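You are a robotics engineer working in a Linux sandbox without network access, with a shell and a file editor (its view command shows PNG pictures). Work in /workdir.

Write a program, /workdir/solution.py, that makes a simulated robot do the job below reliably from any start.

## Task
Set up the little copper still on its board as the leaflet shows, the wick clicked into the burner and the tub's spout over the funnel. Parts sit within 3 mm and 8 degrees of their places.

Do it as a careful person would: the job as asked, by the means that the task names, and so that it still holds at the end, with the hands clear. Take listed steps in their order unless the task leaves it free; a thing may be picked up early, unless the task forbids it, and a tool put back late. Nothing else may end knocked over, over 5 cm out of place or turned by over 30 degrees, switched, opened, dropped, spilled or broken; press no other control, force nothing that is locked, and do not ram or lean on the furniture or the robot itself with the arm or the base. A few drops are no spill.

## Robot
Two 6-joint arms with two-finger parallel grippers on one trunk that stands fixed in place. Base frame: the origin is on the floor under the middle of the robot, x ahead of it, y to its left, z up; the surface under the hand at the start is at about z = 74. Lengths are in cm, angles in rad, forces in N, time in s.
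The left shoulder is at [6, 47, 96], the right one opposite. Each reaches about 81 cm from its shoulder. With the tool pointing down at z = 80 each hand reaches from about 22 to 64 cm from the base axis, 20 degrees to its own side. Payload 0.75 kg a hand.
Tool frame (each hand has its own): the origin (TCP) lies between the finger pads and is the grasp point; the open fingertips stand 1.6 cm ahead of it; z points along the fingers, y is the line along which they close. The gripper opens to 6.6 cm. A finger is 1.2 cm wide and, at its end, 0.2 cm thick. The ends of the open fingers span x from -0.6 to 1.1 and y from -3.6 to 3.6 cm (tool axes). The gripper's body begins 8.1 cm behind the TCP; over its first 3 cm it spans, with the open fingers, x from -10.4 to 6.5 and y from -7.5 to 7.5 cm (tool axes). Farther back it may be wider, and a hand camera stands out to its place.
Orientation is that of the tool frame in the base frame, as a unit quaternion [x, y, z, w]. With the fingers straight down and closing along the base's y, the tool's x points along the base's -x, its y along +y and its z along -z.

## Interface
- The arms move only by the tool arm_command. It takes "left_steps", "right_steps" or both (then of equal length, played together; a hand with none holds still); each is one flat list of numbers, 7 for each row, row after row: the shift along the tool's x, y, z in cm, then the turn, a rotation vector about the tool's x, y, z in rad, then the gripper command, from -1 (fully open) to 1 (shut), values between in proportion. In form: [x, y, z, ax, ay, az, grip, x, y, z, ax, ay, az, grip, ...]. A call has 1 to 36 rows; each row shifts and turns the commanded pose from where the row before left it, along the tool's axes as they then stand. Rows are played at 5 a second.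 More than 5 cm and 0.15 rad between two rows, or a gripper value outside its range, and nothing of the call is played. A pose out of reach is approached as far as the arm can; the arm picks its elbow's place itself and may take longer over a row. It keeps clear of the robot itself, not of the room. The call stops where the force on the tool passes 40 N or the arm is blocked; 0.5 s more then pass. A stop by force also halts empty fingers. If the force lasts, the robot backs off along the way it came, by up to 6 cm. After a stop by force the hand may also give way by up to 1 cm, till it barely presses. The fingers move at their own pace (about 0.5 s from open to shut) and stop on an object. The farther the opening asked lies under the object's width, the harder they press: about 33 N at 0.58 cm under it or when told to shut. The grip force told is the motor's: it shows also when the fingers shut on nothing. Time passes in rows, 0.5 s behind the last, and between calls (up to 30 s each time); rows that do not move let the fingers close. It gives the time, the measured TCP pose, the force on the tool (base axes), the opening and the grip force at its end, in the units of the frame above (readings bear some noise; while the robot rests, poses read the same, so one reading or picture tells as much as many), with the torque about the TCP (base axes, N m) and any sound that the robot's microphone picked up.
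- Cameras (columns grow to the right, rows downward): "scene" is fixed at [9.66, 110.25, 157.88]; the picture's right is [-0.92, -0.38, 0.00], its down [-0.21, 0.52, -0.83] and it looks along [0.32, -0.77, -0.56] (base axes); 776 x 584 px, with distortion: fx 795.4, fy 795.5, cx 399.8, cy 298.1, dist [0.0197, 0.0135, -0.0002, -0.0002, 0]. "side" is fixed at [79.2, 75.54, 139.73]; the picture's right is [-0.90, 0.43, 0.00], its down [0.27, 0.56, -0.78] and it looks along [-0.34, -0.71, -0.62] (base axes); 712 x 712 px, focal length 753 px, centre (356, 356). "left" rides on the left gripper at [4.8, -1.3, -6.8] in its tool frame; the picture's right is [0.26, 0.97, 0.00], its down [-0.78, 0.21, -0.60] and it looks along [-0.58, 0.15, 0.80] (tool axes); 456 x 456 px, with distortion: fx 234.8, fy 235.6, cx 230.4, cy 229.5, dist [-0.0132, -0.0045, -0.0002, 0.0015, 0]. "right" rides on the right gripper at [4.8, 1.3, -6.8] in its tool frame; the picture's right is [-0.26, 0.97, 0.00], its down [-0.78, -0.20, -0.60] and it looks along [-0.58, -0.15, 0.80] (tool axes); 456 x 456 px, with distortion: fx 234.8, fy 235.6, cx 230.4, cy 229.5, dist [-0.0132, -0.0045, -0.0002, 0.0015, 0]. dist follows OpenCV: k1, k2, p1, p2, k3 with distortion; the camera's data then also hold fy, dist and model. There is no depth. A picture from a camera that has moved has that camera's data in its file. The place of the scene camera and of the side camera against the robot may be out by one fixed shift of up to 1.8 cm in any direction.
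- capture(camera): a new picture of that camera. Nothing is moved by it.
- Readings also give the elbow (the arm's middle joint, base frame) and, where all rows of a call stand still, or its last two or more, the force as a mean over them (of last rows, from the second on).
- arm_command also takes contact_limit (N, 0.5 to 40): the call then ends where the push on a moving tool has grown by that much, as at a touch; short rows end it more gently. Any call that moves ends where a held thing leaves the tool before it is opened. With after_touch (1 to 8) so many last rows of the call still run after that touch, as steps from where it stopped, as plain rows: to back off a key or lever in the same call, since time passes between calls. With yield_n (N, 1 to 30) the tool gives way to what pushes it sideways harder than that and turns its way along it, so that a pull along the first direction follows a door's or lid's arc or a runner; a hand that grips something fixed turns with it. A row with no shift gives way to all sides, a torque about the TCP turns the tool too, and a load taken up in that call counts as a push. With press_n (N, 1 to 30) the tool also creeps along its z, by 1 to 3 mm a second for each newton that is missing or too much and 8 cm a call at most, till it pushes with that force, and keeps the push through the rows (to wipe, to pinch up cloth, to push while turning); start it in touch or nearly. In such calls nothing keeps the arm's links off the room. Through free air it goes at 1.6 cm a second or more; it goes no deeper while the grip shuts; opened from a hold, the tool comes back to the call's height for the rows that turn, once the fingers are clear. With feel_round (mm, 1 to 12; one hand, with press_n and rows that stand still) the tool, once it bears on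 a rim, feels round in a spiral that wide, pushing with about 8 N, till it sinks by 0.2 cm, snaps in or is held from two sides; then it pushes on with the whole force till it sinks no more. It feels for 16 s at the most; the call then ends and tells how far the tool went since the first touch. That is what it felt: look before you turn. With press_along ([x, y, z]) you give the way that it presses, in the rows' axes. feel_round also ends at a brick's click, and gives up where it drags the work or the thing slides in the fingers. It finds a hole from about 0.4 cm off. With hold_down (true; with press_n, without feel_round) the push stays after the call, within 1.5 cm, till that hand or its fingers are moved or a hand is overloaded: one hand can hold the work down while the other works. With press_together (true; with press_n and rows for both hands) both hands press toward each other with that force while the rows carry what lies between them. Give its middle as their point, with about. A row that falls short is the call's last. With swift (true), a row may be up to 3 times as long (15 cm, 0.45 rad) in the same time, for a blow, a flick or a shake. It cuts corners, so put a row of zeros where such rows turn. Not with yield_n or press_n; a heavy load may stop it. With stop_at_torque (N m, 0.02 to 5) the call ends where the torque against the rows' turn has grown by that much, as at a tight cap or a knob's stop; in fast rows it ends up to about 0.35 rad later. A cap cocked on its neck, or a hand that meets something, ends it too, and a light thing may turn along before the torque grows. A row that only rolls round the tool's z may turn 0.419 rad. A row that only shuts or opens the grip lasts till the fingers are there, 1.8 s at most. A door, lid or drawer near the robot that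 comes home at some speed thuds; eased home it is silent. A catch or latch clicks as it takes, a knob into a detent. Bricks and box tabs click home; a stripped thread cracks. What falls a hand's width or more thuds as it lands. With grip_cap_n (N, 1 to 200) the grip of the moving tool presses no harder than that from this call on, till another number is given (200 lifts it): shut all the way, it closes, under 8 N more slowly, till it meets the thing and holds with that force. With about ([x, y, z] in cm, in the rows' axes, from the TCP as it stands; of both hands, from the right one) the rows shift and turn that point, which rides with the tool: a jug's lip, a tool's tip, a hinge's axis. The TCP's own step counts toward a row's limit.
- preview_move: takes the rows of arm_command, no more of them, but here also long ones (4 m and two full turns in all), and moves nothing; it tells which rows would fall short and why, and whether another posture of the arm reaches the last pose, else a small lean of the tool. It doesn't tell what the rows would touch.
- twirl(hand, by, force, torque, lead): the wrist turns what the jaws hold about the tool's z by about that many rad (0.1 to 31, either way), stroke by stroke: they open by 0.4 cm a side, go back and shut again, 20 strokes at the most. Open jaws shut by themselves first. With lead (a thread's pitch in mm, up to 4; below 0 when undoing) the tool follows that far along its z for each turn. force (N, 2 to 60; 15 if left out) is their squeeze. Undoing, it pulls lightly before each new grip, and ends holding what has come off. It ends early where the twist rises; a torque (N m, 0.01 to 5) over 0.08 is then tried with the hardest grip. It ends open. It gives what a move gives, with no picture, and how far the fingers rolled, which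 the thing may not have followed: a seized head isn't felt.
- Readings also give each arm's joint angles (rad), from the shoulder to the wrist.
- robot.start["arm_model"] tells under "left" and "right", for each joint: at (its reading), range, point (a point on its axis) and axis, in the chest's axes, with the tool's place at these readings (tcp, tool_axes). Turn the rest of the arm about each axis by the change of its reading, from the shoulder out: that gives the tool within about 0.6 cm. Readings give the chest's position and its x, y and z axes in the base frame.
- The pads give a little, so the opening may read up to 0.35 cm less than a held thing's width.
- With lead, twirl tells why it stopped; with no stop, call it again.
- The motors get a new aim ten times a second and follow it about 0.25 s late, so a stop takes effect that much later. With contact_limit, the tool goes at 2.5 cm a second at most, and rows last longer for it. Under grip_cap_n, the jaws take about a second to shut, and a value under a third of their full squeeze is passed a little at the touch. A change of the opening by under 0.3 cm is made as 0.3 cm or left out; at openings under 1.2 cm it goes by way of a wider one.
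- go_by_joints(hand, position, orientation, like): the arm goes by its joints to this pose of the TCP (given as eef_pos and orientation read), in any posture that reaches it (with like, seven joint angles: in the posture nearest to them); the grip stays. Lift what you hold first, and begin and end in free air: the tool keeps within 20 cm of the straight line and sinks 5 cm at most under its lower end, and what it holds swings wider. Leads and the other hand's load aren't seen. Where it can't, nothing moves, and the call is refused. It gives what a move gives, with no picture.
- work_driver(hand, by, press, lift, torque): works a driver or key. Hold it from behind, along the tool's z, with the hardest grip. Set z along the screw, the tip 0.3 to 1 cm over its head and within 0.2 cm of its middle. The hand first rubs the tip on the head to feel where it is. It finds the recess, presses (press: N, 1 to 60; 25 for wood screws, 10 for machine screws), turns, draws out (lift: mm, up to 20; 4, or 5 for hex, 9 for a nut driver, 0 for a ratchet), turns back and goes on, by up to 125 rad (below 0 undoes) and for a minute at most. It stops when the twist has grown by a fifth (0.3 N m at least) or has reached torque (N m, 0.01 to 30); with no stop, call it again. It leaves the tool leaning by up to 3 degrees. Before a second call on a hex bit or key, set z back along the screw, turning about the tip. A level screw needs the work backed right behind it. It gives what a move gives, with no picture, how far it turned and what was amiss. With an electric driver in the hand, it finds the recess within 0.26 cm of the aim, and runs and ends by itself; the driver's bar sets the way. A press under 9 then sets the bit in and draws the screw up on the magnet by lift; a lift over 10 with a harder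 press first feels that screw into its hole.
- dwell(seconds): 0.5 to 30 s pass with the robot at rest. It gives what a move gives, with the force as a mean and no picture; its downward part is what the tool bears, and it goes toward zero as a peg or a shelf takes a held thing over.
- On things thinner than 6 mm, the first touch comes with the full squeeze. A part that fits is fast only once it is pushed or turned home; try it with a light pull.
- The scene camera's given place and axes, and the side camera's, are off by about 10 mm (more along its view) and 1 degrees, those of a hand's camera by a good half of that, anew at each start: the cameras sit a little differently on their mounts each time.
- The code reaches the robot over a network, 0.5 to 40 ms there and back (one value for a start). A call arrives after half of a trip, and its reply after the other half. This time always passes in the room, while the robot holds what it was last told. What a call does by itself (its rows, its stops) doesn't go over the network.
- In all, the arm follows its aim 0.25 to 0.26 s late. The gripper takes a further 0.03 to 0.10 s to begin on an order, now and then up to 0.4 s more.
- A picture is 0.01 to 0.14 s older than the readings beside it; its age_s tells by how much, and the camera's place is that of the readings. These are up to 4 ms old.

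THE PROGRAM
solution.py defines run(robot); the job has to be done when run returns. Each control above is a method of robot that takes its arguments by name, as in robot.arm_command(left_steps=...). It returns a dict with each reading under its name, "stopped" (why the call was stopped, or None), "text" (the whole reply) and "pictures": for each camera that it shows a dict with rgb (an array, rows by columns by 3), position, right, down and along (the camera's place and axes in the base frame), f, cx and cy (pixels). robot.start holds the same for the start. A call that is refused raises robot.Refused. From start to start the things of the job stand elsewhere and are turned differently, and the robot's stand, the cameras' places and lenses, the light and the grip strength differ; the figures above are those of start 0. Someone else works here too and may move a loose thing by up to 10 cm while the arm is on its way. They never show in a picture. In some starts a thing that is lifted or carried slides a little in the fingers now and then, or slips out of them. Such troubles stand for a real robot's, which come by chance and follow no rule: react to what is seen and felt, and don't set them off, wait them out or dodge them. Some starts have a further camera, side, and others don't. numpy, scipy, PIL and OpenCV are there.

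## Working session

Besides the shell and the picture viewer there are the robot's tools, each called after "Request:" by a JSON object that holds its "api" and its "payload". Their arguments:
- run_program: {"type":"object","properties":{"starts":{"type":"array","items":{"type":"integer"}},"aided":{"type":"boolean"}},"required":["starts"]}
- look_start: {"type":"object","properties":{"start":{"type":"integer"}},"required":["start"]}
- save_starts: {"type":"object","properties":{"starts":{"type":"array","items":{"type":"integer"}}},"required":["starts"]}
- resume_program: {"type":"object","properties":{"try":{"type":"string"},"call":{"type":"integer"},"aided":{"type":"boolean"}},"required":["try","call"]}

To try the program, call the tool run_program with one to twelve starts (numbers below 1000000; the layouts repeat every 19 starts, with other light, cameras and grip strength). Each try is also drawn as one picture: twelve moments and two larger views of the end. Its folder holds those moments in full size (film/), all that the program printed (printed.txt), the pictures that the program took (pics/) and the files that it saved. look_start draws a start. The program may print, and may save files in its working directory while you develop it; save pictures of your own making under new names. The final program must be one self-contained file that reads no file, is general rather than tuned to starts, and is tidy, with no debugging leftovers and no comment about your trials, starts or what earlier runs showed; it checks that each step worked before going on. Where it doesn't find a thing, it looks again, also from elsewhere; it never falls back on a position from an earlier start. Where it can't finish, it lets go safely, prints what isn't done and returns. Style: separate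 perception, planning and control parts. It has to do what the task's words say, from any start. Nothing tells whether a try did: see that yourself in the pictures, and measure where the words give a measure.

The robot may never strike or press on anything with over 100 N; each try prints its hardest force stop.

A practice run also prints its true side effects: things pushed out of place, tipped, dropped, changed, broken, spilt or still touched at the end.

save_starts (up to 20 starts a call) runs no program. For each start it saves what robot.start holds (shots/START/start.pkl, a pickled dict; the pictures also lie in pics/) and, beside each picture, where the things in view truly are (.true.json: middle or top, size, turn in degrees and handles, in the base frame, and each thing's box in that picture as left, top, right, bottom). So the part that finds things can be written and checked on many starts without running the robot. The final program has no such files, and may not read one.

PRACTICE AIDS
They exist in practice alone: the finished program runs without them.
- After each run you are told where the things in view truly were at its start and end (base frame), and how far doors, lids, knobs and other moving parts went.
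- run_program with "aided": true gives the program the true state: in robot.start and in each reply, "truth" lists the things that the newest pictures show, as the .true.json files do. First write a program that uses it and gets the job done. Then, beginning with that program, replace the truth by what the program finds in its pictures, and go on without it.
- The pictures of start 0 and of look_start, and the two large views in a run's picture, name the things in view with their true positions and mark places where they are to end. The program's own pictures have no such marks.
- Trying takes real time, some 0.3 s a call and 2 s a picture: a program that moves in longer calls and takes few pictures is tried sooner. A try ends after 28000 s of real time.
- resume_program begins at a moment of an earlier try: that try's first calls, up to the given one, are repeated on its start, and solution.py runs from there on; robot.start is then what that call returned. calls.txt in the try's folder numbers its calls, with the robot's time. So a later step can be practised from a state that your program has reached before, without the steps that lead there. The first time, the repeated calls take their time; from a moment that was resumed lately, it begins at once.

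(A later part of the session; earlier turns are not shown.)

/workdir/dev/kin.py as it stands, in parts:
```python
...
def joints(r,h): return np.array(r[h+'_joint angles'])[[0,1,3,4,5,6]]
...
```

```bash
cd /workdir && cat > /tmp/j.py <<'E'
import pickle,sys,numpy as np
np.set_printoptions(precision=1,suppress=True,linewidth=200,formatter={'float':lambda x:'%6.1f'%x})
J=[r for r in pickle.load(open(f'runs/{sys.argv[1]}/joints.pkl','rb')) if r[0]=='left']
prev=None;last=None
for r in J:
    if r[1]=='pic':
        if last is not None and prev is not None and float(sys.argv[2])<r[2]<float(sys.argv[3]):
            print('%5.1f'%r[2],last[1][:4],'want',1e3*(last[5]-prev[4]),'err',1e3*(r[4]-last[5]),'off',1e3*(r[4]-r[3]),r[5] or '')
        prev=r; last=None
    else: last=r
E
python /tmp/j.py 020_start7 50 135; python dev/see.py 020_start7 19 20 21 22 half=110 n=2
```

```text
 56.1 foll want [  74.2  111.0  419.0 -444.0 -664.7 1658.0] err [   7.6    8.2    3.4    2.5    6.5    9.2] off [  10.3    2.8   -2.4    4.3    9.0    5.9] 
 57.7 foll want [  -7.0  211.2   54.0 -153.2 -247.4  196.8] err [   4.4    5.2   -2.9    7.2    5.5    3.3] off [   7.7    4.5   -6.0    9.6    9.1    0.7] 
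 59.6 inch want [  -3.4   51.2    6.3  -54.3  -54.9   54.1] err [  -2.9   -1.6    3.3   -0.4   -7.0   -4.3] off [   4.8    2.7   -2.8   11.2    2.1   -5.7] 
 61.0 inch want [  -0.6   21.0   -1.5  -17.5  -16.0   20.3] err [   0.5    1.6   -2.5   -9.9    0.8   13.7] off [   5.2    4.6    8.6    1.4    2.6    7.8] 
 62.2 inch want [   2.3   -0.7    5.1   -3.5   -2.9    6.6] err [   2.1  -10.5    0.2    3.9    1.1   -8.9] off [   2.0   32.3   -5.2    5.4    3.5   -1.0] 
 63.4 inch want [  -3.1    6.8    6.1  -13.0  -11.1   12.2] err [  -1.7   10.9   -0.2    2.3    0.4   -4.2] off [   5.8    5.1   -5.4    8.0    4.0   -5.4] 
 67.1 inch want [  -4.2  -81.3    1.9   64.8   63.9  -83.5] err [   2.9   -8.3   -5.0   -0.7   -5.4    8.6] off [   4.3   30.6   11.1    0.2   -4.5    6.2] burner
 78.5 foll want [ 503.4  404.4 -1072.1  568.6  279.8 -1876.8] err [  -0.7   -3.9    3.5    2.9    1.2   -7.0] off [  -2.7    8.5   14.7    2.4    0.5   -6.5] burner
 81.2 foll want [  -0.6   76.8   79.1   -4.6 -178.0   11.0] err [   0.6   -1.6    2.7   -1.3    4.2   -0.6] off [   1.4    7.3    2.0    2.2    8.1   -3.6] burner
 83.1 inch want [  -0.3   26.1   -6.5   -0.4  -19.6    0.4] err [  -0.5    2.3   -6.1    0.2    4.3   -1.2] off [   0.8   10.0    8.9    2.5   13.0   -5.0] burner
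 84.8 inch want [   0.4   10.3    8.3   -0.8  -18.6    1.3] err [  -0.2   -1.4    8.4   -1.6  -12.7    0.5] off [   0.7    8.7    3.0    1.0    0.4   -4.6] burner
 86.1 inch want [   0.3    1.0   -0.0   -0.2   -0.9    0.5] err [  -0.3   -0.5    1.0    0.2    0.4   -0.5] off [   0.4    8.1    4.0    1.1    1.0   -5.0] burner
 87.9 inch want [   0.3   23.4   -1.0   -1.0  -22.4    1.4] err [  -1.2   -6.4   -1.6    1.1    2.3   -1.7] off [  -0.7    2.6   14.8    2.3    3.9   -6.7] burner
 89.6 inch want [   0.3    4.0    7.3   -0.6  -11.3    1.0] err [  -1.3   -4.2   -2.2    3.9    1.6   -0.3] off [  -1.9   -1.3   -1.7    6.2    5.5   -6.9] burner
 91.2 foll want [   0.7  -56.2    0.2    3.5   56.0   -4.1] err [  -0.5    7.9   -4.1    2.4    6.3   -6.5] off [  -1.8   54.1    6.4    1.5    7.7   -5.6] burner
 92.9 inch want [  -0.1   16.6   -2.9   -0.2  -13.7    0.2] err [   0.4   -9.9    1.8    0.4   -7.6    0.0] off [  -1.3    6.8    9.2    1.8    0.7   -5.5] burner
 95.0 inch want [  -0.7   14.0   22.0   -0.4  -36.0    0.1] err [   0.7    2.3    4.2   -2.3    7.0    8.2] off [   3.5    9.1   -0.8   -0.3    7.8    2.6] burner
 96.4 inch want [  -0.6    7.9  -21.8    0.7   13.9   -1.3] err [  -1.7   -0.8    2.3    0.7   -7.2   -3.2] off [   1.9    8.0   15.8    0.3    0.6   -0.5] burner
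 97.8 inch want [   2.0   -1.1    7.4   -1.3   -6.3    3.0] err [   2.6    2.8   -3.6   -3.2    6.9    5.4] off [  -0.8   48.9   -2.1   -2.8    7.6    5.1] burner
 99.3 inch want [  -2.3    2.1   -3.8    1.4    1.6   -3.2] err [  -3.1   -2.1    3.0    2.1   -4.7   -5.8] off [   1.5    8.5   15.4   -0.8    2.8   -0.6] burner
100.6 inch want [   2.9    1.1    1.4   -1.8   -2.5    4.1] err [   1.3    1.8    0.4    0.2    3.2    0.3] off [  -2.5   10.4    1.6   -0.6    6.0   -0.1] burner
101.9 inch want [  -1.7    1.5   -8.9    1.2    7.4   -2.7] err [  -1.8    0.4   -6.6    0.7   -0.2   -3.6] off [   1.1   10.6    9.3    0.0    5.6   -3.8] burner
103.7 inch want [   1.8   14.0   16.3   -1.9  -30.3    3.6] err [   0.7   -9.0    0.9    2.2    3.7    0.0] off [  -3.4    2.1   -4.6    2.2    9.7   -3.6] burner
105.4 inch want [  -1.6    7.2    4.3    0.7  -11.5   -1.9] err [  -1.5   -5.6   -0.1    4.1   -1.0   -3.7] off [   0.5   -3.3   -5.0    6.2    8.7   -7.2] burner
107.3 foll want [  -1.0  -54.0   -3.9    4.1   57.8   -5.9] err [  -0.4   -4.9    1.7    0.7   -0.2   -1.7] off [   1.4   47.8   12.1    0.3    2.4   -2.2] burner
109.4 inch want [   0.7   22.5    7.6   -0.8  -30.1    1.4] err [   1.2   -2.9    5.9    0.8    2.1   -0.2] off [  -2.1    7.2    3.2    1.1    5.0   -2.4] burner
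111.2 inch want [  -1.6   18.8   -9.7    0.9   -9.0   -2.2] err [  -2.0    1.9   -5.0    2.2    3.7   -5.0] off [   1.2    9.3   11.6    3.3    9.1   -7.3] burner
112.6 inch want [   1.6    0.6    5.3   -1.0   -5.9    2.4] err [   3.1    0.6   12.1   -4.1  -14.5    6.9] off [  -1.1    9.8    9.6   -0.7   -5.3   -0.5] burner
114.0 inch want [  -2.8   -1.7   -6.5    1.8    8.2   -4.1] err [  -3.2    1.4   -6.8    3.0    2.7    0.5] off [   1.3   48.6   17.7    2.0   -3.0    0.3] burner
115.5 inch want [   2.7    0.2    9.3   -1.8   -9.5    4.0] err [   1.5   -0.6   -5.4    0.8    9.8   -7.9] off [  -2.7   48.5   -2.4    3.0    7.0   -7.8] burner
117.0 inch want [  -1.7    4.1   -0.3    1.0   -3.9   -2.4] err [  -0.4   -4.5   13.5   -2.5   -8.3    6.0] off [   2.3    6.4   10.5    0.4   -1.2   -1.8] burner
118.4 inch want [   1.0    5.1  -15.2   -0.5   10.2    1.2] err [   0.8    4.2  -12.6    4.3    4.3   -2.4] off [  -2.2   10.3   12.1    4.7    3.2   -4.0] burner
120.2 inch want [  -1.7   12.2   18.6    0.8  -30.8   -2.2] err [   1.5   -8.9    4.4   -3.9   -2.7    0.4] off [   4.6    1.7    2.1    1.0    0.6   -3.8] burner
121.5 inch want [  -1.1    6.3    2.4    0.6   -8.7   -1.4] err [   1.1   -6.3   -1.1   -0.7    5.9    1.6] off [   5.8   -4.5    0.7    0.2    6.7   -2.2] burner
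123.2 foll want [   1.3  -58.6    5.2    2.3   53.4   -2.0] err [   2.0   -3.2   10.2    0.9   -5.9   -2.2] off [  -1.0   48.2    5.4    0.7   -2.6   -3.0] burner
125.0 inch want [  -1.0   30.2  -23.3   -5.5    7.6    1.8] err [  -2.2   -2.4   -4.3    2.1    4.8    1.4] off [   2.1    8.6   12.4    2.8    2.6   -1.5] burner
126.9 inch want [   2.2   13.8   10.7   -1.7  -24.5    3.6] err [   3.8   -2.4    9.4   -9.4   -2.9   10.4] off [   0.6    6.3    7.6   -6.5   -0.3    8.7] burner
128.4 inch want [  -1.9    7.5  -13.8    1.3    6.2   -2.9] err [  -2.0    0.6   -3.8    1.4   -1.9   -4.9] off [   3.9    6.9   17.7   -5.0   -2.0    3.6] burner
129.8 inch want [   2.0   -2.2   12.0   -1.5   -9.7    3.1] err [  -0.4    1.8   -2.2    6.9    8.5   -4.4] off [  -2.0   47.2    1.0    2.0    6.6   -0.9] burner
131.1 inch want [  -1.6    4.1   -8.3    1.0    4.2   -2.3] err [  -1.8   -2.8    1.7    2.0   -8.3   -4.4] off [   1.6    6.3   16.6    3.8   -1.6   -5.1] burner
132.4 inch want [   1.7   -1.2    9.6   -1.2   -8.4    2.6] err [   2.6    2.2   -2.5   -2.4    5.9    4.5] off [  -1.3   46.8   -0.4    1.6    4.5   -0.8] burner
133.7 inch want [  -2.4    0.8   -4.7    1.5    3.9   -3.5] err [  -2.2   -1.1    4.3    1.9   -5.1   -4.7] off [   1.9    7.3   18.3    3.4   -0.6   -5.4] burner
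```

View /workdir/v/a.png

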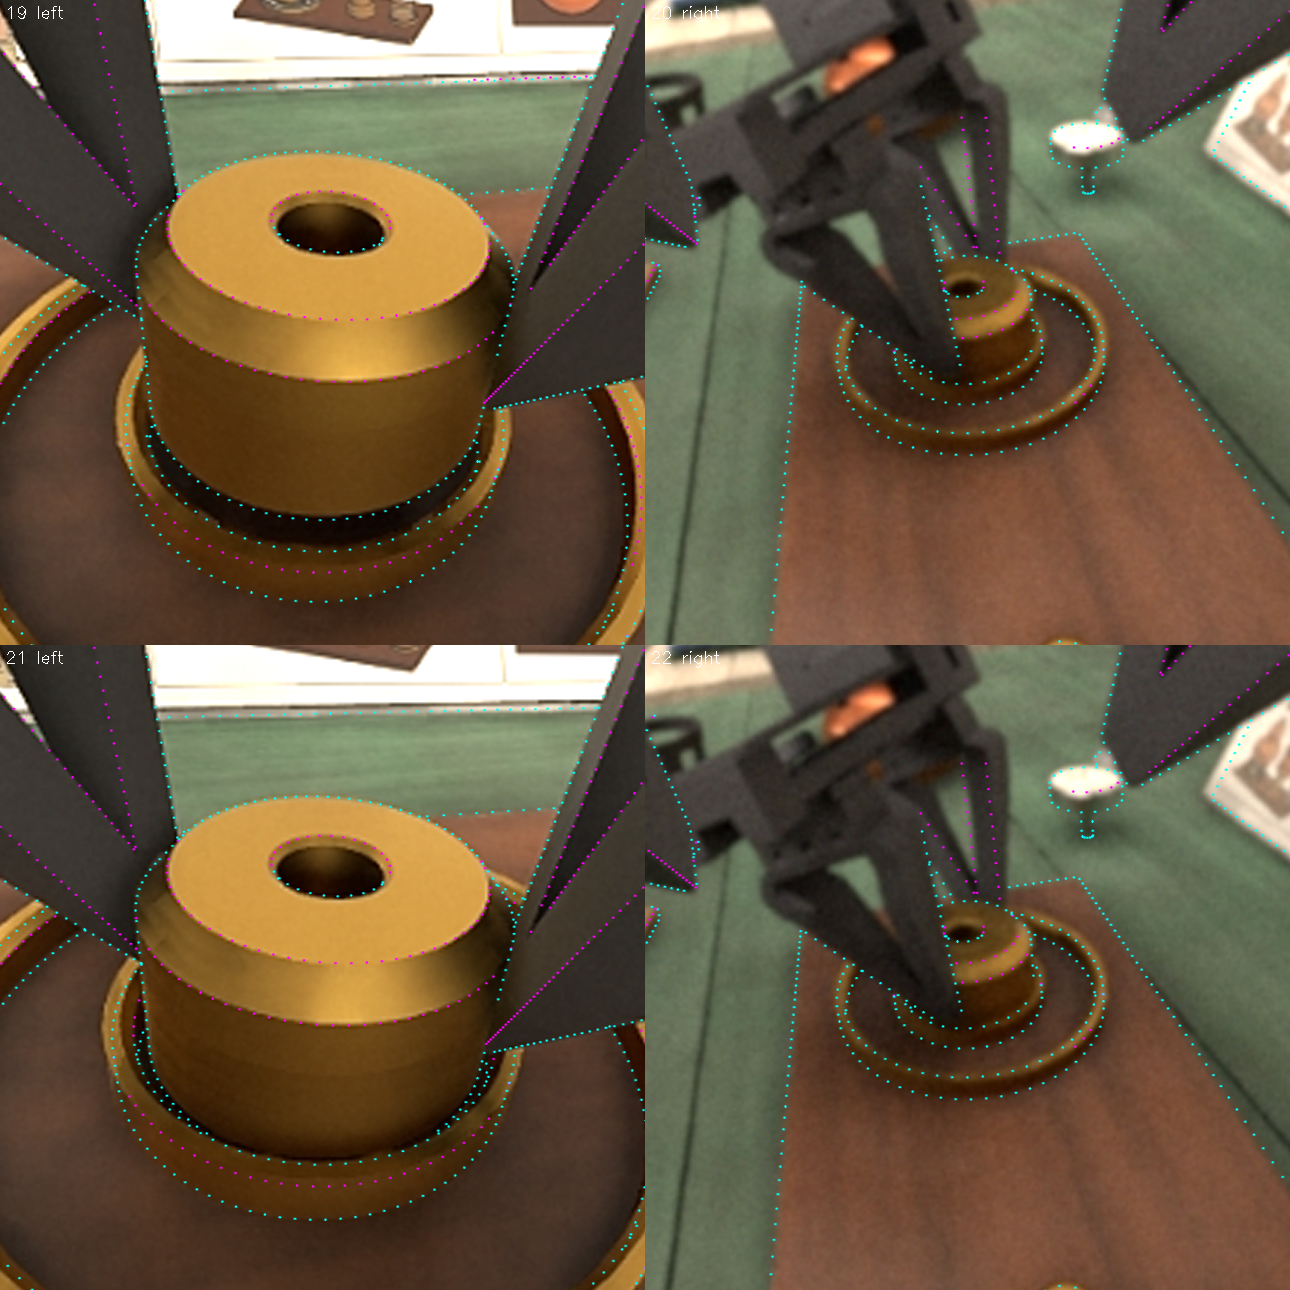

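```bash
cd /workdir; wc -l src/*.py; cat src/a_geometry.py src/b_shapes.py src/c_parts.py
```

```text
   140 src/a_geometry.py
   173 src/b_shapes.py
   229 src/c_parts.py
   167 src/d_picture.py
   141 src/e_belief.py
   109 src/f_tracker.py
   227 src/g_finder.py
   138 src/h_space.py
   263 src/i_plans.py
    96 src/j_arm.py
   161 src/k_rig.py
   157 src/l_skills.py
    51 src/m_job.py
  2052 total
from contextlib import contextmanager, suppress
from copy import copy
from dataclasses import dataclass, replace
from functools import cache, cached_property
from itertools import combinations, product, takewhile

import cv2
import numpy as np
from scipy.sparse.csgraph import dijkstra
from scipy.spatial import ConvexHull, cKDTree
from scipy.spatial.transform import Rotation


class Trouble(Exception):
    """A step did not work."""


class NoWay(Trouble):
    """There is no free route."""


# =====================================================================================
# Geometry (cm, rad; a pose is a 4 x 4 matrix, a twist is [shift, turn] about the origin)
# =====================================================================================

UP = np.array([0.0, 0.0, 1.0])
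DEG = np.pi / 180


def unit(v):
    v = np.asarray(v, float)
    return v / (np.linalg.norm(v, axis=-1, keepdims=True) + 1e-12)


def wrap(angle):
    return (angle + np.pi) % (2 * np.pi) - np.pi


def rot_about(axis, angle):
    """Turns about x, y or z (axis 0, 1 or 2), one for each angle."""
    i, j = (axis + 1) % 3, (axis + 2) % 3
    result = np.zeros(np.shape(angle) + (3, 3))
    result[..., axis, axis] = 1
    result[..., i, i] = result[..., j, j] = np.cos(angle)
    result[..., j, i] = np.sin(angle)
    result[..., i, j] = -result[..., j, i]
    return result


def rot_y(angle):
    return rot_about(1, angle)


def rot_z(angle):
    return rot_about(2, angle)


def skew(v):
    return np.array([[0, -v[2], v[1]], [v[2], 0, -v[0]], [-v[1], v[0], 0]])


def rot_exp(v):
    return Rotation.from_rotvec(v).as_matrix()


def rot_log(rotation):
    return Rotation.from_matrix(rotation).as_rotvec()


def rot_onto(axis, start=UP):
    """The shortest turn that takes the direction start to the direction axis."""
    axis, start = unit(axis), unit(start)
    cross = np.cross(start, axis)
    if np.linalg.norm(cross) < 1e-9:
        return np.eye(3) if axis @ start > 0 else rot_y(np.pi)
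    return rot_exp(unit(cross) * np.arctan2(np.linalg.norm(cross), axis @ start))


def pose(position=(0, 0, 0), rotation=np.eye(3)):
    result = np.zeros(np.broadcast_shapes(np.shape(position)[:-1], np.shape(rotation)[:-2]) + (4, 4))
    result[..., :3, :3], result[..., :3, 3], result[..., 3, 3] = rotation, position, 1
    return result


def inverse(a):
    return np.linalg.inv(a)


def apply(a, points):
    """Points given in frame a, as seen from outside; many poses give many sets of points."""
    return np.asarray(points, float) @ np.swapaxes(a[..., :3, :3], -1, -2) + (a[:3, 3] if a.ndim == 2 else a[..., None, :3, 3])


def shifted(a, shift):
    return pose(a[..., :3, 3] + shift, a[..., :3, :3])


def nudged(a, step):
    """The pose a, shifted by step[:3] and turned about its own origin by step[3:]."""
    return pose(a[..., :3, 3] + step[..., :3], rot_exp(step[..., 3:]) @ a[..., :3, :3])


def difference(a, b):
    """The step that nudges pose b to pose a."""
    return np.r_[a[:3, 3] - b[:3, 3], rot_log(a[:3, :3] @ b[:3, :3].T)]


def adjoint(origin, axes=None):
    """Maps a step about origin, given in these axes, to a twist."""
    axes = np.eye(3) if axes is None else axes
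    result = np.zeros((6, 6))
    result[:3, :3] = result[3:, 3:] = axes
    result[:3, 3:] = skew(origin) @ axes
    return result


def upright(place):
    return place[2, 2] > 0.97


def heading(v):
    return np.arctan2(v[..., 1], v[..., 0])


def angle_between(a, b):
    return np.arccos(np.clip((unit(a) * unit(b)).sum(-1), -1, 1))


def grid(*axes):
    return np.stack(np.meshgrid(*axes, indexing="ij"), -1).reshape(-1, len(axes))


def thinned(points, spacing):
    """Some of the points, no two of them nearer than spacing (one number, or one for each point)."""
    near = cKDTree(points).query_ball_point(points, spacing)
    keep = np.ones(len(points), bool)
    for index, others in enumerate(near):
        if keep[index]:
            keep[[other for other in others if other > index]] = False
    return points[keep]

# =====================================================================================
# Solids: each lists its edges as seen from a point, is hit by rays and tells distances
# =====================================================================================


class Lathe:
    """An outline of (radius, height) points, counter-clockwise, turned round its z axis."""

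    def __init__(self, outline, paint, place=None, rims=True, flanks=True):
        self.outline = np.array(outline, float)
        self.paint, self.rims, self.flanks = paint, rims, flanks
        self.place = pose() if place is None else place
        self.start = self.outline
        self.run = np.roll(self.outline, -1, axis=0) - self.outline
        self.normal = unit(self.run[:, ::-1] * [1, -1])
        self.solid = self.start[:, 0] + np.abs(self.run[:, 0]) > 1e-6
        low, high = self.outline[:, 1].min(), self.outline[:, 1].max()
        self.middle = np.array([0, 0, (low + high) / 2])
        self.reach = np.hypot(self.outline[:, 0].max(), (high - low) / 2)

    def edges(self, eye, spacing):
        """Points, tangents, outward directions and whether each is on a contour."""
        found = []
        before = np.roll(self.normal, 1, axis=0)
        for (r, z), n0, n1 in zip(self.outline, before, self.normal):
            if r < 1e-6 or not self.rims:
                continue
            count = int(np.clip(2 * np.pi * r / spacing, 12, 160))
            angle = (np.arange(count) + 0.37) * 2 * np.pi / count
            out = np.c_[np.cos(angle), np.sin(angle), np.zeros(count)]
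            points = r * out + z * UP
            view = unit(eye - points)
            face0, face1 = ((view * (n[0] * out + n[1] * UP)).sum(1) > 0 for n in (n0, n1))
            contour = (face0 != face1) & (n0[0] * n1[1] - n0[1] * n1[0] > 0)
            keep = contour | (face0 & face1 & (n0 @ n1 < 0.8))
            mean = unit(n0 + n1)
            found.append([a[keep] for a in (points, np.cross(UP, out), mean[0] * out + mean[1] * UP, contour)])
        for (r, z), run, n in zip(self.start[self.solid], self.run[self.solid], self.normal[self.solid]):
            length = np.linalg.norm(run)
            if n[0] < 0.05 or length < 0.4 * spacing or not self.flanks:
                continue
            cosine = (r - n[1] * (eye[2] - z) / n[0]) / (np.hypot(eye[0], eye[1]) + 1e-9)
            if abs(cosine) >= 1:
                continue
            count = int(np.ceil(length / spacing))
            along = ((np.arange(count) + 0.5) / count)[:, None]
            for side in (-1, 1):
                out = rot_z(heading(eye) + side * np.arccos(cosine))[:, 0]
                line = run[0] * out + run[1] * UP
                ones = np.ones((count, 1))
                found.append([r * out + z * UP + along * line, ones * line / length,
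                              ones * (n[0] * out + n[1] * UP), np.ones(count, bool)])
        return found

    def hit(self, eye, rays):
        """How far each ray goes before it meets the solid."""
        (r0, z0), (dr, dz) = self.start[self.solid].T, self.run[self.solid].T
        flat = np.abs(dz) < 1e-6
        slope = dr / np.where(flat, 1, dz)
        base, grow = r0 + slope * (eye[2] - z0), slope * rays[:, 2:]
        across, toward = (rays[:, :2] ** 2).sum(1)[:, None], (rays[:, :2] @ eye[:2])[:, None]
        a, b, c = across - grow ** 2, toward - base * grow, eye[:2] @ eye[:2] - base ** 2
        with np.errstate(invalid="ignore", divide="ignore"):
            root = np.sqrt(b * b - a * c)
            best = np.full(len(rays), np.inf)
            for t in ((-b - root) / a, (-b + root) / a):
                part = (eye[2] + t * rays[:, 2:] - z0) / dz
                best = np.minimum(best, np.where((part >= 0) & (part <= 1) & (t > 0) & ~flat, t, np.inf).min(1))
            if flat.any():
                t = (z0[flat] - eye[2]) / rays[:, 2:]
                part = (np.sqrt(eye[:2] @ eye[:2] + 2 * t * toward + t * t * across) - r0[flat]) / dr[flat]
                best = np.minimum(best, np.where((part >= 0) & (part <= 1) & (t > 0), t, np.inf).min(1))
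        return best

    def distance(self, points):
        """From each point to the surface; below zero inside."""
        offset = np.c_[np.hypot(points[:, 0], points[:, 1]), points[:, 2]][:, None] - self.start[self.solid]
        run = self.run[self.solid]
        along = np.clip((offset * run).sum(-1) / (run * run).sum(-1), 0, 1)
        level = offset[..., 1] / np.where(np.abs(run[:, 1]) < 1e-9, 1e-9, run[:, 1])
        inside = ((level >= 0) & (level < 1) & (level * run[:, 0] > offset[..., 0])).sum(1) % 2
        return np.linalg.norm(offset - along[..., None] * run, axis=-1).min(1) * (1 - 2 * inside)

    def skin(self, spacing):
        """Points all over the surface."""
        points = []
        for start, run in zip(self.start[self.solid], self.run[self.solid]):
            for r, z in np.linspace(start, start + run, int(np.linalg.norm(run) / spacing) + 1, endpoint=False):
                angle = np.linspace(0, 2 * np.pi, int(2 * np.pi * r / spacing) + 1, endpoint=False) + 7 * z
                points.append(r * rot_z(angle)[..., 0] + z * UP)
        return np.vstack(points)


class Convex:
    """The convex hull of some corners; lines lists the edges that may be matched in pictures."""

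    def __init__(self, corners, paint, lines=(), place=None):
        self.corners, self.paint = np.array(corners, float), paint
        self.lines = np.array(lines, float).reshape(-1, 2, 3)
        self.place = pose() if place is None else place
        self.planes = np.unique(ConvexHull(self.corners).equations.round(6), axis=0)
        self.middle = (self.corners.min(0) + self.corners.max(0)) / 2
        self.reach = np.linalg.norm(self.corners - self.middle, axis=1).max()

    def edges(self, eye, spacing):
        found = []
        for a, b in self.lines:
            count = int(np.clip(np.linalg.norm(b - a) / spacing, 2, 70))
            faces = self.planes[np.argsort(-(self.planes @ np.r_[(a + b) / 2, 1]))[:2]]
            facing = faces @ np.r_[eye, 1] > 0
            ones = np.ones((count, 1))
            found.append([a + (np.arange(count)[:, None] + 0.5) / count * (b - a), ones * unit(b - a),
                          ones * unit(faces[:, :3].sum(0)), np.full(count, facing[0] != facing[1])])
        return found

    def hit(self, eye, rays):
        rate = rays @ self.planes[:, :3].T
        rate = np.where(np.abs(rate) < 1e-9, 1e-9, rate)
        t = -(self.planes @ np.r_[eye, 1]) / rate
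        enter, leave = np.where(rate < 0, t, 0).max(1), np.where(rate > 0, t, np.inf).min(1)
        return np.where(enter < leave, enter, np.inf)

    def distance(self, points):
        return (points @ self.planes[:, :3].T + self.planes[:, 3]).max(1)

    def skin(self, spacing):
        points = [self.corners]
        for a, b, c in self.corners[ConvexHull(self.corners).simplices]:
            shares = grid(*[np.linspace(0, 1, int(np.linalg.norm(end - a) / spacing) + 2) for end in (b, c)])
            points.append(a + shares[shares.sum(1) < 1 + 1e-9] @ [b - a, c - a])
        return np.vstack(points)


def block(low, high, paint, place=None):
    corners = np.array([[x, y, z] for x in (low[0], high[0]) for y in (low[1], high[1]) for z in (low[2], high[2])])
    lines = [(a, b) for i, a in enumerate(corners) for b in corners[:i] if (a != b).sum() == 1]
    return Convex(corners, paint, lines, place)


def ring(inner, outer, low, high, paint, x=0.0):
    return Lathe([(inner, low), (outer, low), (outer, high), (inner, high)], paint, pose((x, 0, 0)))


def tube(path, radius, paint):
    """A round tube along a path of (x, z) points."""
    path = np.array([(x, 0, z) for x, z in path], float)
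    return [Lathe([(0, 0), (radius, 0), (radius, length), (0, length)], paint, pose(a, rot_onto(b - a)), rims=False)
            for a, b, length in zip(path, path[1:], np.linalg.norm(np.diff(path, axis=0), axis=1))]


def cast(solids, eye, rays):
    """For (solid, pose) pairs and unit rays: the range of the first hit, and which pair it is on."""
    depth, which = np.full(len(rays), np.inf), np.full(len(rays), -1)
    for index, (solid, place) in enumerate(solids):
        to_middle = apply(place, solid.middle) - eye
        near = np.flatnonzero(to_middle @ to_middle - np.maximum(rays @ to_middle, 0) ** 2 < solid.reach ** 2)
        if len(near):
            t = solid.hit((eye - place[:3, 3]) @ place[:3, :3], rays[near] @ place[:3, :3])
            first = t < depth[near]
            depth[near[first]], which[near[first]] = t[first], index
    return depth, which


def skin_of(shape, spacing):
    return thinned(np.vstack([apply(solid.place, solid.skin(spacing / 2)) for solid in shape]), spacing)


def placed(shape, place):
    shape = [copy(solid) for solid in shape]
    for solid in shape:
        solid.place = place @ solid.place
    return shape

# =====================================================================================
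# The kit: shapes (origin under the middle, z up), how each part is held, and where it goes
# =====================================================================================

TABLE = 74.0
TABLE_SPAN = np.array([(29.0, -52.0), (88.0, 62.0)])

# Clusters of redness, blueness and brightness against the table: three means, then three spreads.
PAINTS = {
    "table": [(0.01, 0.0, -0.03, 0.03, 0.02, 0.12), (0.04, 0.01, -0.2, 0.04, 0.03, 0.25)],
    "brass": [(0.49, -0.58, -0.7, 0.12, 0.15, 0.3), (0.39, -0.42, 0.06, 0.04, 0.08, 0.23)],
    "copper": [(0.55, -0.2, -0.11, 0.11, 0.09, 0.41), (0.71, -0.28, -0.19, 0.05, 0.05, 0.21),
               (0.87, -0.4, -0.82, 0.24, 0.11, 0.27)],
    "glass": [(0.02, 0.33, -0.48, 0.09, 0.13, 0.26)],
    "iron": [(0.16, 0.09, -0.73, 0.04, 0.04, 0.31)],
    "oak": [(0.4, -0.17, 0.11, 0.04, 0.04, 0.23)],
    "walnut": [(0.47, -0.02, -0.2, 0.04, 0.04, 0.16)],
    "steel": [(0.18, 0.13, 0.3, 0.04, 0.04, 0.25)],
    "white": [(0.18, 0.16, 0.75, 0.04, 0.04, 0.17)],
    "paper": [(0.31, 0.06, 0.2, 0.09, 0.05, 0.32), (0.17, 0.16, 0.77, 0.03, 0.04, 0.17)],
    "robot": [(0.19, 0.16, -0.62, 0.03, 0.03, 0.35)],
}

SHAPES = {
    "board": [block((-15, -6.5, 0), (15, 6.5, 1.4), "walnut"),
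              ring(4.53, 4.78, 1.4, 2.0, "brass", -8), ring(2.42, 2.68, 1.4, 2.0, "brass", -8),
              ring(2.14, 2.4, 1.4, 2.0, "brass", 11.5),
              Lathe([(0, 1.4), (0.78, 1.4), (0.78, 2.8), (0.6, 3.0), (0, 3.0)], "brass", pose((4, 0, 0)))],
    "holder": [block((-17.35, -2.6, 0), (17.35, 2.6, 0.7), "oak"),
               ring(0.6, 1.19, 0.7, 5.05, "oak", -2.95), ring(0.6, 1.19, 0.7, 2.12, "oak", 9.05),
               ring(0.4, 1.19, 0.7, 2.92, "oak", -8.95),
               ring(0.67, 1.19, 0.7, 2.1, "oak", -14.8), ring(0.67, 1.19, 0.7, 2.1, "oak", 14.8)],
    "leaflet": [block((-21, 0, 0), (21, 0.5, 29.7), "paper", pose((0, 0, 0.2), rot_about(0, -27 * DEG))),
                Convex(grid((-21, 21), (-3, -0.7), (-0.1, 0)), "table")],
    "burner": [Lathe([(0, 0), (2.3, 0), (2.3, 2.14), (1.92, 2.6), (0.72, 2.6), (0.65, 2.46), (0.65, 1.5), (0, 1.5)],
                     "brass")],
    "wick": [Lathe([(0, 0), (0.58, 0), (0.58, 0.83), (1, 0.83), (1, 1.74), (0, 1.74)], "steel"),
             Lathe([(0, 1.74), (0.36, 1.74), (0.36, 2.6), (0, 2.6)], "steel")],
    "trivet": [ring(4.02, 4.4, 0, 1.16, "iron"), ring(4.02, 4.4, 5.0, 6.2, "iron")]
    + [block((4.09, -0.78, 1.16), (4.33, 0.78, 5.0), "iron", pose(rotation=rot_z(turn * DEG)))
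       for turn in (45, 135, 225, 315)],
    "boiler": [Lathe([(0, 0), (3.88, 0), (3.88, 0.6), (4.74, 0.6), (5.39, 2.43), (5.28, 4.73), (4.11, 6.45),
                      (2.64, 7.28), (2.64, 8.8), (2.38, 8.8), (2.38, 6.74), (1.99, 6.74), (1.99, 6.5), (4, 5),
                      (4, 1), (0, 1)], "copper")],
    "sieve": [Lathe([(0, 0), (2.2, 0), (2.2, 0.26), (0.29, 0.26), (0.29, 2.06), (0.74, 2.06), (0.74, 2.94),
                     (0.61, 3.2), (0, 3.2)], "steel")],
    "helmet": [Lathe([(0, 0), (2.12, 0), (2.12, 0.8), (2.62, 0.8), (2.9, 2.8), (2.05, 4.42), (0.93, 5.32), (0, 5.32)],
                     "copper"),
               Lathe([(0.62, 5.32), (0.94, 5.32), (0.94, 6.6), (0.69, 6.6), (0.62, 6.45)], "brass")],
    "flask": [Lathe([(0, 0), (2, 0), (2, 3.53), (0.98, 4.37), (0.98, 5.6), (0.7, 5.6), (0.7, 4.37), (0, 4.37)],
                    "glass")],
    "funnel": [Lathe([(0, 0), (0.56, 0), (0.56, 1.0), (1.07, 1.0), (1.07, 1.35), (1.9, 2.13), (1.9, 3.1),
                      (1.69, 3.1), (1.69, 2.08), (0, 1)], "steel")],
    "pillar": [Lathe([(0, 0), (2.41, 0), (2.41, 1.26), (1.71, 1.7), (1.7, 6.47), (2.6, 7.18), (2.6, 7.8),
                      (1.38, 7.8), (1.38, 8.25), (1.2, 8.5), (0, 8.5)], "oak")],
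    "tub": [Lathe([(0, 0), (3.57, 0), (3.57, 7.8), (3.28, 7.8), (3.28, 1.12), (0, 1.12)], "copper")]
    + tube([(3.5, 2.07), (7.1, 1.65), (7.5, 1.36), (7.5, 0.62)], 0.3, "brass"),
    "coil": [Lathe([(0, 0), (3.2, 0), (3.2, 0.29), (0, 0.29)], "copper"),
             Lathe([(2.1, 0.29), (2.89, 0.29), (2.89, 5.7), (2.1, 5.7)], "copper", rims=False),
             Lathe([(0, 6.52), (0.92, 6.52), (0.92, 8.4), (0.69, 8.4), (0.62, 8.25), (0.62, 7), (0, 7)], "brass")],
    "pipe": tube([(-6, 4.45), (-6, 6.08), (-5.87, 6.68), (-5.14, 6.97), (5.24, 5.57), (5.96, 4.76), (6, 3.81),
                  (6, 1.53)], 0.52, "copper")
    + [Lathe([(0, 6.45), (0.69, 6.45), (0.69, 9.1), (0.46, 9.1), (0.46, 7.4), (0, 7.4)], "brass", pose((-2.4, 0, 0)))]
    + [Lathe([(0, 0), (0.5, 0), (0.5, 1.19), (0.94, 1.19), (0.94, 1.55), (0, 1.55)], "brass", pose(foot))
       for foot in ((-6, 0, 2.9), (6, 0, 0))],
    "thermometer": [Lathe([(0, 0), (0.3, 0), (0.3, 2.3), (1.9, 2.3), (1.9, 3.2), (1.78, 3.4), (0, 3.4)], "steel"),
                    Lathe([(0, 3.4), (1.6, 3.4), (1.6, 3.42), (0, 3.42)], "white", rims=False, flanks=False)],
}


@dataclass(frozen=True)
class Hold:
    """The fingers close on a band of this radius; their tips stay above height tip and reach past the contact."""
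    radius: float
    tip: float
    reach: float
    wall: float = 0.0
    x: float = 0.0
    force: float = 200.0

    @property
    def width(self):
        return self.wall or 2 * self.radius


@dataclass(frozen=True, eq=False)
class Seat:
    """A part ends at this pose on its base (None is the table), after sliding in by depth.

    It is let go at the height early over that pose.
    """
    base: str | None
    place: np.ndarray
    depth: float = 0.0
    early: float = 0.0


HOLDS = {
    "burner": Hold(2.3, 0.85, 0.55),
    "wick": Hold(1.0, 0.9, 0.35),
    "trivet": Hold(4.21, 4.9, 0.65, wall=0.38),
    "boiler": Hold(2.64, 7.4, 0.55),
    "sieve": Hold(0.74, 1.9, 0.5),
    "helmet": Hold(0.94, 5.45, 0.45),
    "flask": Hold(2.0, 2.1, 0.7, force=15.0),
    "funnel": Hold(1.9, 1.9, 0.5),
    "pillar": Hold(2.6, 6.7, 0.6),
    "tub": Hold(3.43, 6.5, 0.65, wall=0.29),
    "coil": Hold(0.92, 7.05, 0.55),
    "pipe": Hold(0.69, 7.6, 0.6, x=-2.4),
    "thermometer": Hold(1.9, 2.1, 0.5),
}

# In the leaflet's order.
SEATS = {
    "burner": Seat("board", pose((-8, 0, 1.4)), 0.6),
    "wick": Seat("burner", pose((0, 0, 1.77)), 0.83, early=0.35),
    "trivet": Seat("board", pose((-8, 0, 1.4)), 0.6),
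    "boiler": Seat("trivet", pose((0, 0, 5.6)), 0.6),
    "sieve": Seat("boiler", pose((0, 0, 6.74)), 2.06),
    "helmet": Seat("boiler", pose((0, 0, 8.0)), 0.8),
    "flask": Seat("board", pose((11.5, 0, 1.4)), 0.6),
    "funnel": Seat("flask", pose((0, 0, 4.6)), 1.0),
    "pillar": Seat("board", pose((4, 0, 1.4)), 1.6),
    "tub": Seat("pillar", pose((0, 0, 7.8)), 0.7),
    "coil": Seat("tub", pose((0, 0, 1.12)), 6.68),
    "pipe": Seat("coil", pose((-6, 0, 7.21)), 1.19),
    "thermometer": Seat("pipe", pose((-2.4, 0, 6.8)), 2.3),
}

# Parts whose turn about their upright axis matters, and parts that may wait in the holder.
KEYED = ("tub", "pipe")
IN_HOLDER = {"pipe": pose((3.05, 0, 0.95)), "thermometer": pose((-8.95, 0, 1.3))}

# =====================================================================================
# The robot: its hands' shapes and its arms' linkage
# =====================================================================================

SIDES = ("left", "right")
OPEN = 6.6
PLATFORM = [block((-30, -70, 60), (20.5, 70, 83.5), "robot")]


def finger_shape(sign):
    """One finger in the tool frame, with the gripper shut."""
    corner = {name: np.multiply(point, (1, sign, 1)) for name, point in dict(
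        front=(0.69, 0, 1.6), back=(-0.31, 0, 1.6), front_out=(0.7, 0.14, 1.6), back_out=(-0.31, 0.15, 1.6),
        knee=(1.74, 0.54, -3.75), knee_out=(1.75, 2.58, -3.79), heel=(-2.66, 0.64, -5.21),
        heel_out=(-2.66, 2.54, -5.21), window=(0.05, 0.19, -0.17), window_front=(0.91, 0.55, -4.26),
        window_back=(-1.76, 0.65, -5.51)).items()}
    lines = [("front", "back"), ("back", "heel"), ("front_out", "knee_out"), ("front", "knee"),
             ("window", "window_front"), ("window", "window_back")]
    root = [(x, sign * y, z) for y in (0.75, 2.9)
            for x, z in ((1.85, -3.85), (2.9, -5.1), (2.65, -8.2), (-2.05, -8.2), (-2.75, -6.2), (-2.66, -5.21))]
    blade = [point for name, point in corner.items() if not name.startswith("window")]
    return [Convex(blade, "robot", [(corner[a], corner[b]) for a, b in lines]), Convex(root, "robot")]


def palm_shape(camera_y):
    """The rail, the camera, the box on the far side and the motor."""
    return [block((-2.6, -7.5, -11.3), (2.6, 7.5, -8.1), "robot"),
            block((2.6, camera_y - 1.3, -10.6), (6.5, camera_y + 1.3, -8.1), "robot"),
            block((-10.6, -2.6, -15), (-2.6, 2.6, -9.5), "robot"),
            block((-3, -3.5, -22), (3, 3.5, -11.3), "robot")]


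FINGERS = {sign: finger_shape(sign) for sign in (1, -1)}
PALMS = {"left": palm_shape(-1.3), "right": palm_shape(1.3)}
LIMB = [Lathe([(0, -2), (4, -2), (4, 32), (0, 32)], "robot")]


def tool_axes(bearing, pitch):
    """Fingers pointing down, then swung up by pitch toward the bearing; they close along a level line."""
    return rot_z(bearing) @ rot_y(np.pi - np.asarray(pitch))


@dataclass(frozen=True)
class Linkage:
    """One arm: the pose of its shoulder, and what is to be added to its six joints' readings."""
    sign: int
    base: np.ndarray
    offsets: np.ndarray

    UPPER, BEND, FORE, HAND = np.hypot(30, 5.955), np.arctan2(5.955, 30), 30.0, 19.98
    LOW = np.array([-1.75, -1.815, 0.55, -3.054, 0.25, -3.054])
    HIGH = np.array([1.75, 1.221, 3.0, 3.054, 2.199, 3.054])

    @classmethod
    def nominal(cls, side):
        sign = -1 if side == "left" else 1
        return cls(sign, pose((6, -47 * sign, 96)), np.zeros(6))

    def frames(self, joints):
        """For each row of joints: the six joints' frames, each after its own turn."""
        q = np.moveaxis(joints + self.offsets, -1, 0)
        waist = self.base @ pose(rotation=rot_z(self.sign * q[0]))
        upper = waist @ pose(rotation=rot_y(q[1] + self.BEND))
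        fore = upper @ pose(self.UPPER * UP, rot_y(q[2] - self.BEND))
        roll = fore @ pose(self.FORE * UP, rot_z(self.sign * q[3]))
        bend = roll @ pose(rotation=rot_y(q[4]))
        return waist, upper, fore, roll, bend, bend @ pose(self.HAND * UP, rot_z(self.sign * q[5]))

    def tool(self, joints):
        return self.frames(joints)[-1]

    def twists(self, joints):
        """The tool's twist for a turn of each joint, as columns."""
        frames = np.array(self.frames(joints))
        axes = frames[np.arange(6), :3, [2, 1, 1, 2, 1, 2]] * np.array([self.sign, 1, 1] + [self.sign, 1, self.sign])[:, None]
        return np.c_[np.cross(frames[:, :3, 3], axes), axes].T

    def solve(self, tools):
        """The joints for these tool poses; the wrist always bends the same way."""
        local = inverse(self.base) @ tools
        wrist = local[..., :3, 3] - self.HAND * local[..., :3, 2]
        bearing, level = heading(wrist), np.hypot(wrist[..., 0], wrist[..., 1])
        cosine = (level ** 2 + wrist[..., 2] ** 2 - self.UPPER ** 2 - self.FORE ** 2) / (2 * self.UPPER * self.FORE)
        elbow = np.arccos(np.clip(cosine, -1, 1))
        upper = np.arctan2(level, wrist[..., 2]) - np.arctan2(np.sin(elbow), self.UPPER / self.FORE + np.cos(elbow))
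        rest = np.swapaxes(rot_z(bearing) @ rot_y(upper + elbow), -1, -2) @ local[..., :3, :3]
        joints = np.stack([self.sign * bearing, upper - self.BEND, elbow + self.BEND,
                           self.sign * heading(rest[..., 2]), np.arccos(np.clip(rest[..., 2, 2], -1, 1)),
                           self.sign * np.arctan2(rest[..., 2, 1], -rest[..., 2, 0])], -1)
        return wrap(joints - self.offsets)

    def room(self, joints):
        """How far the joints stay from their limits; elbow and wrist are also kept from stretching out."""
        return np.minimum(joints - self.LOW, self.HIGH - joints).min(-1)
```

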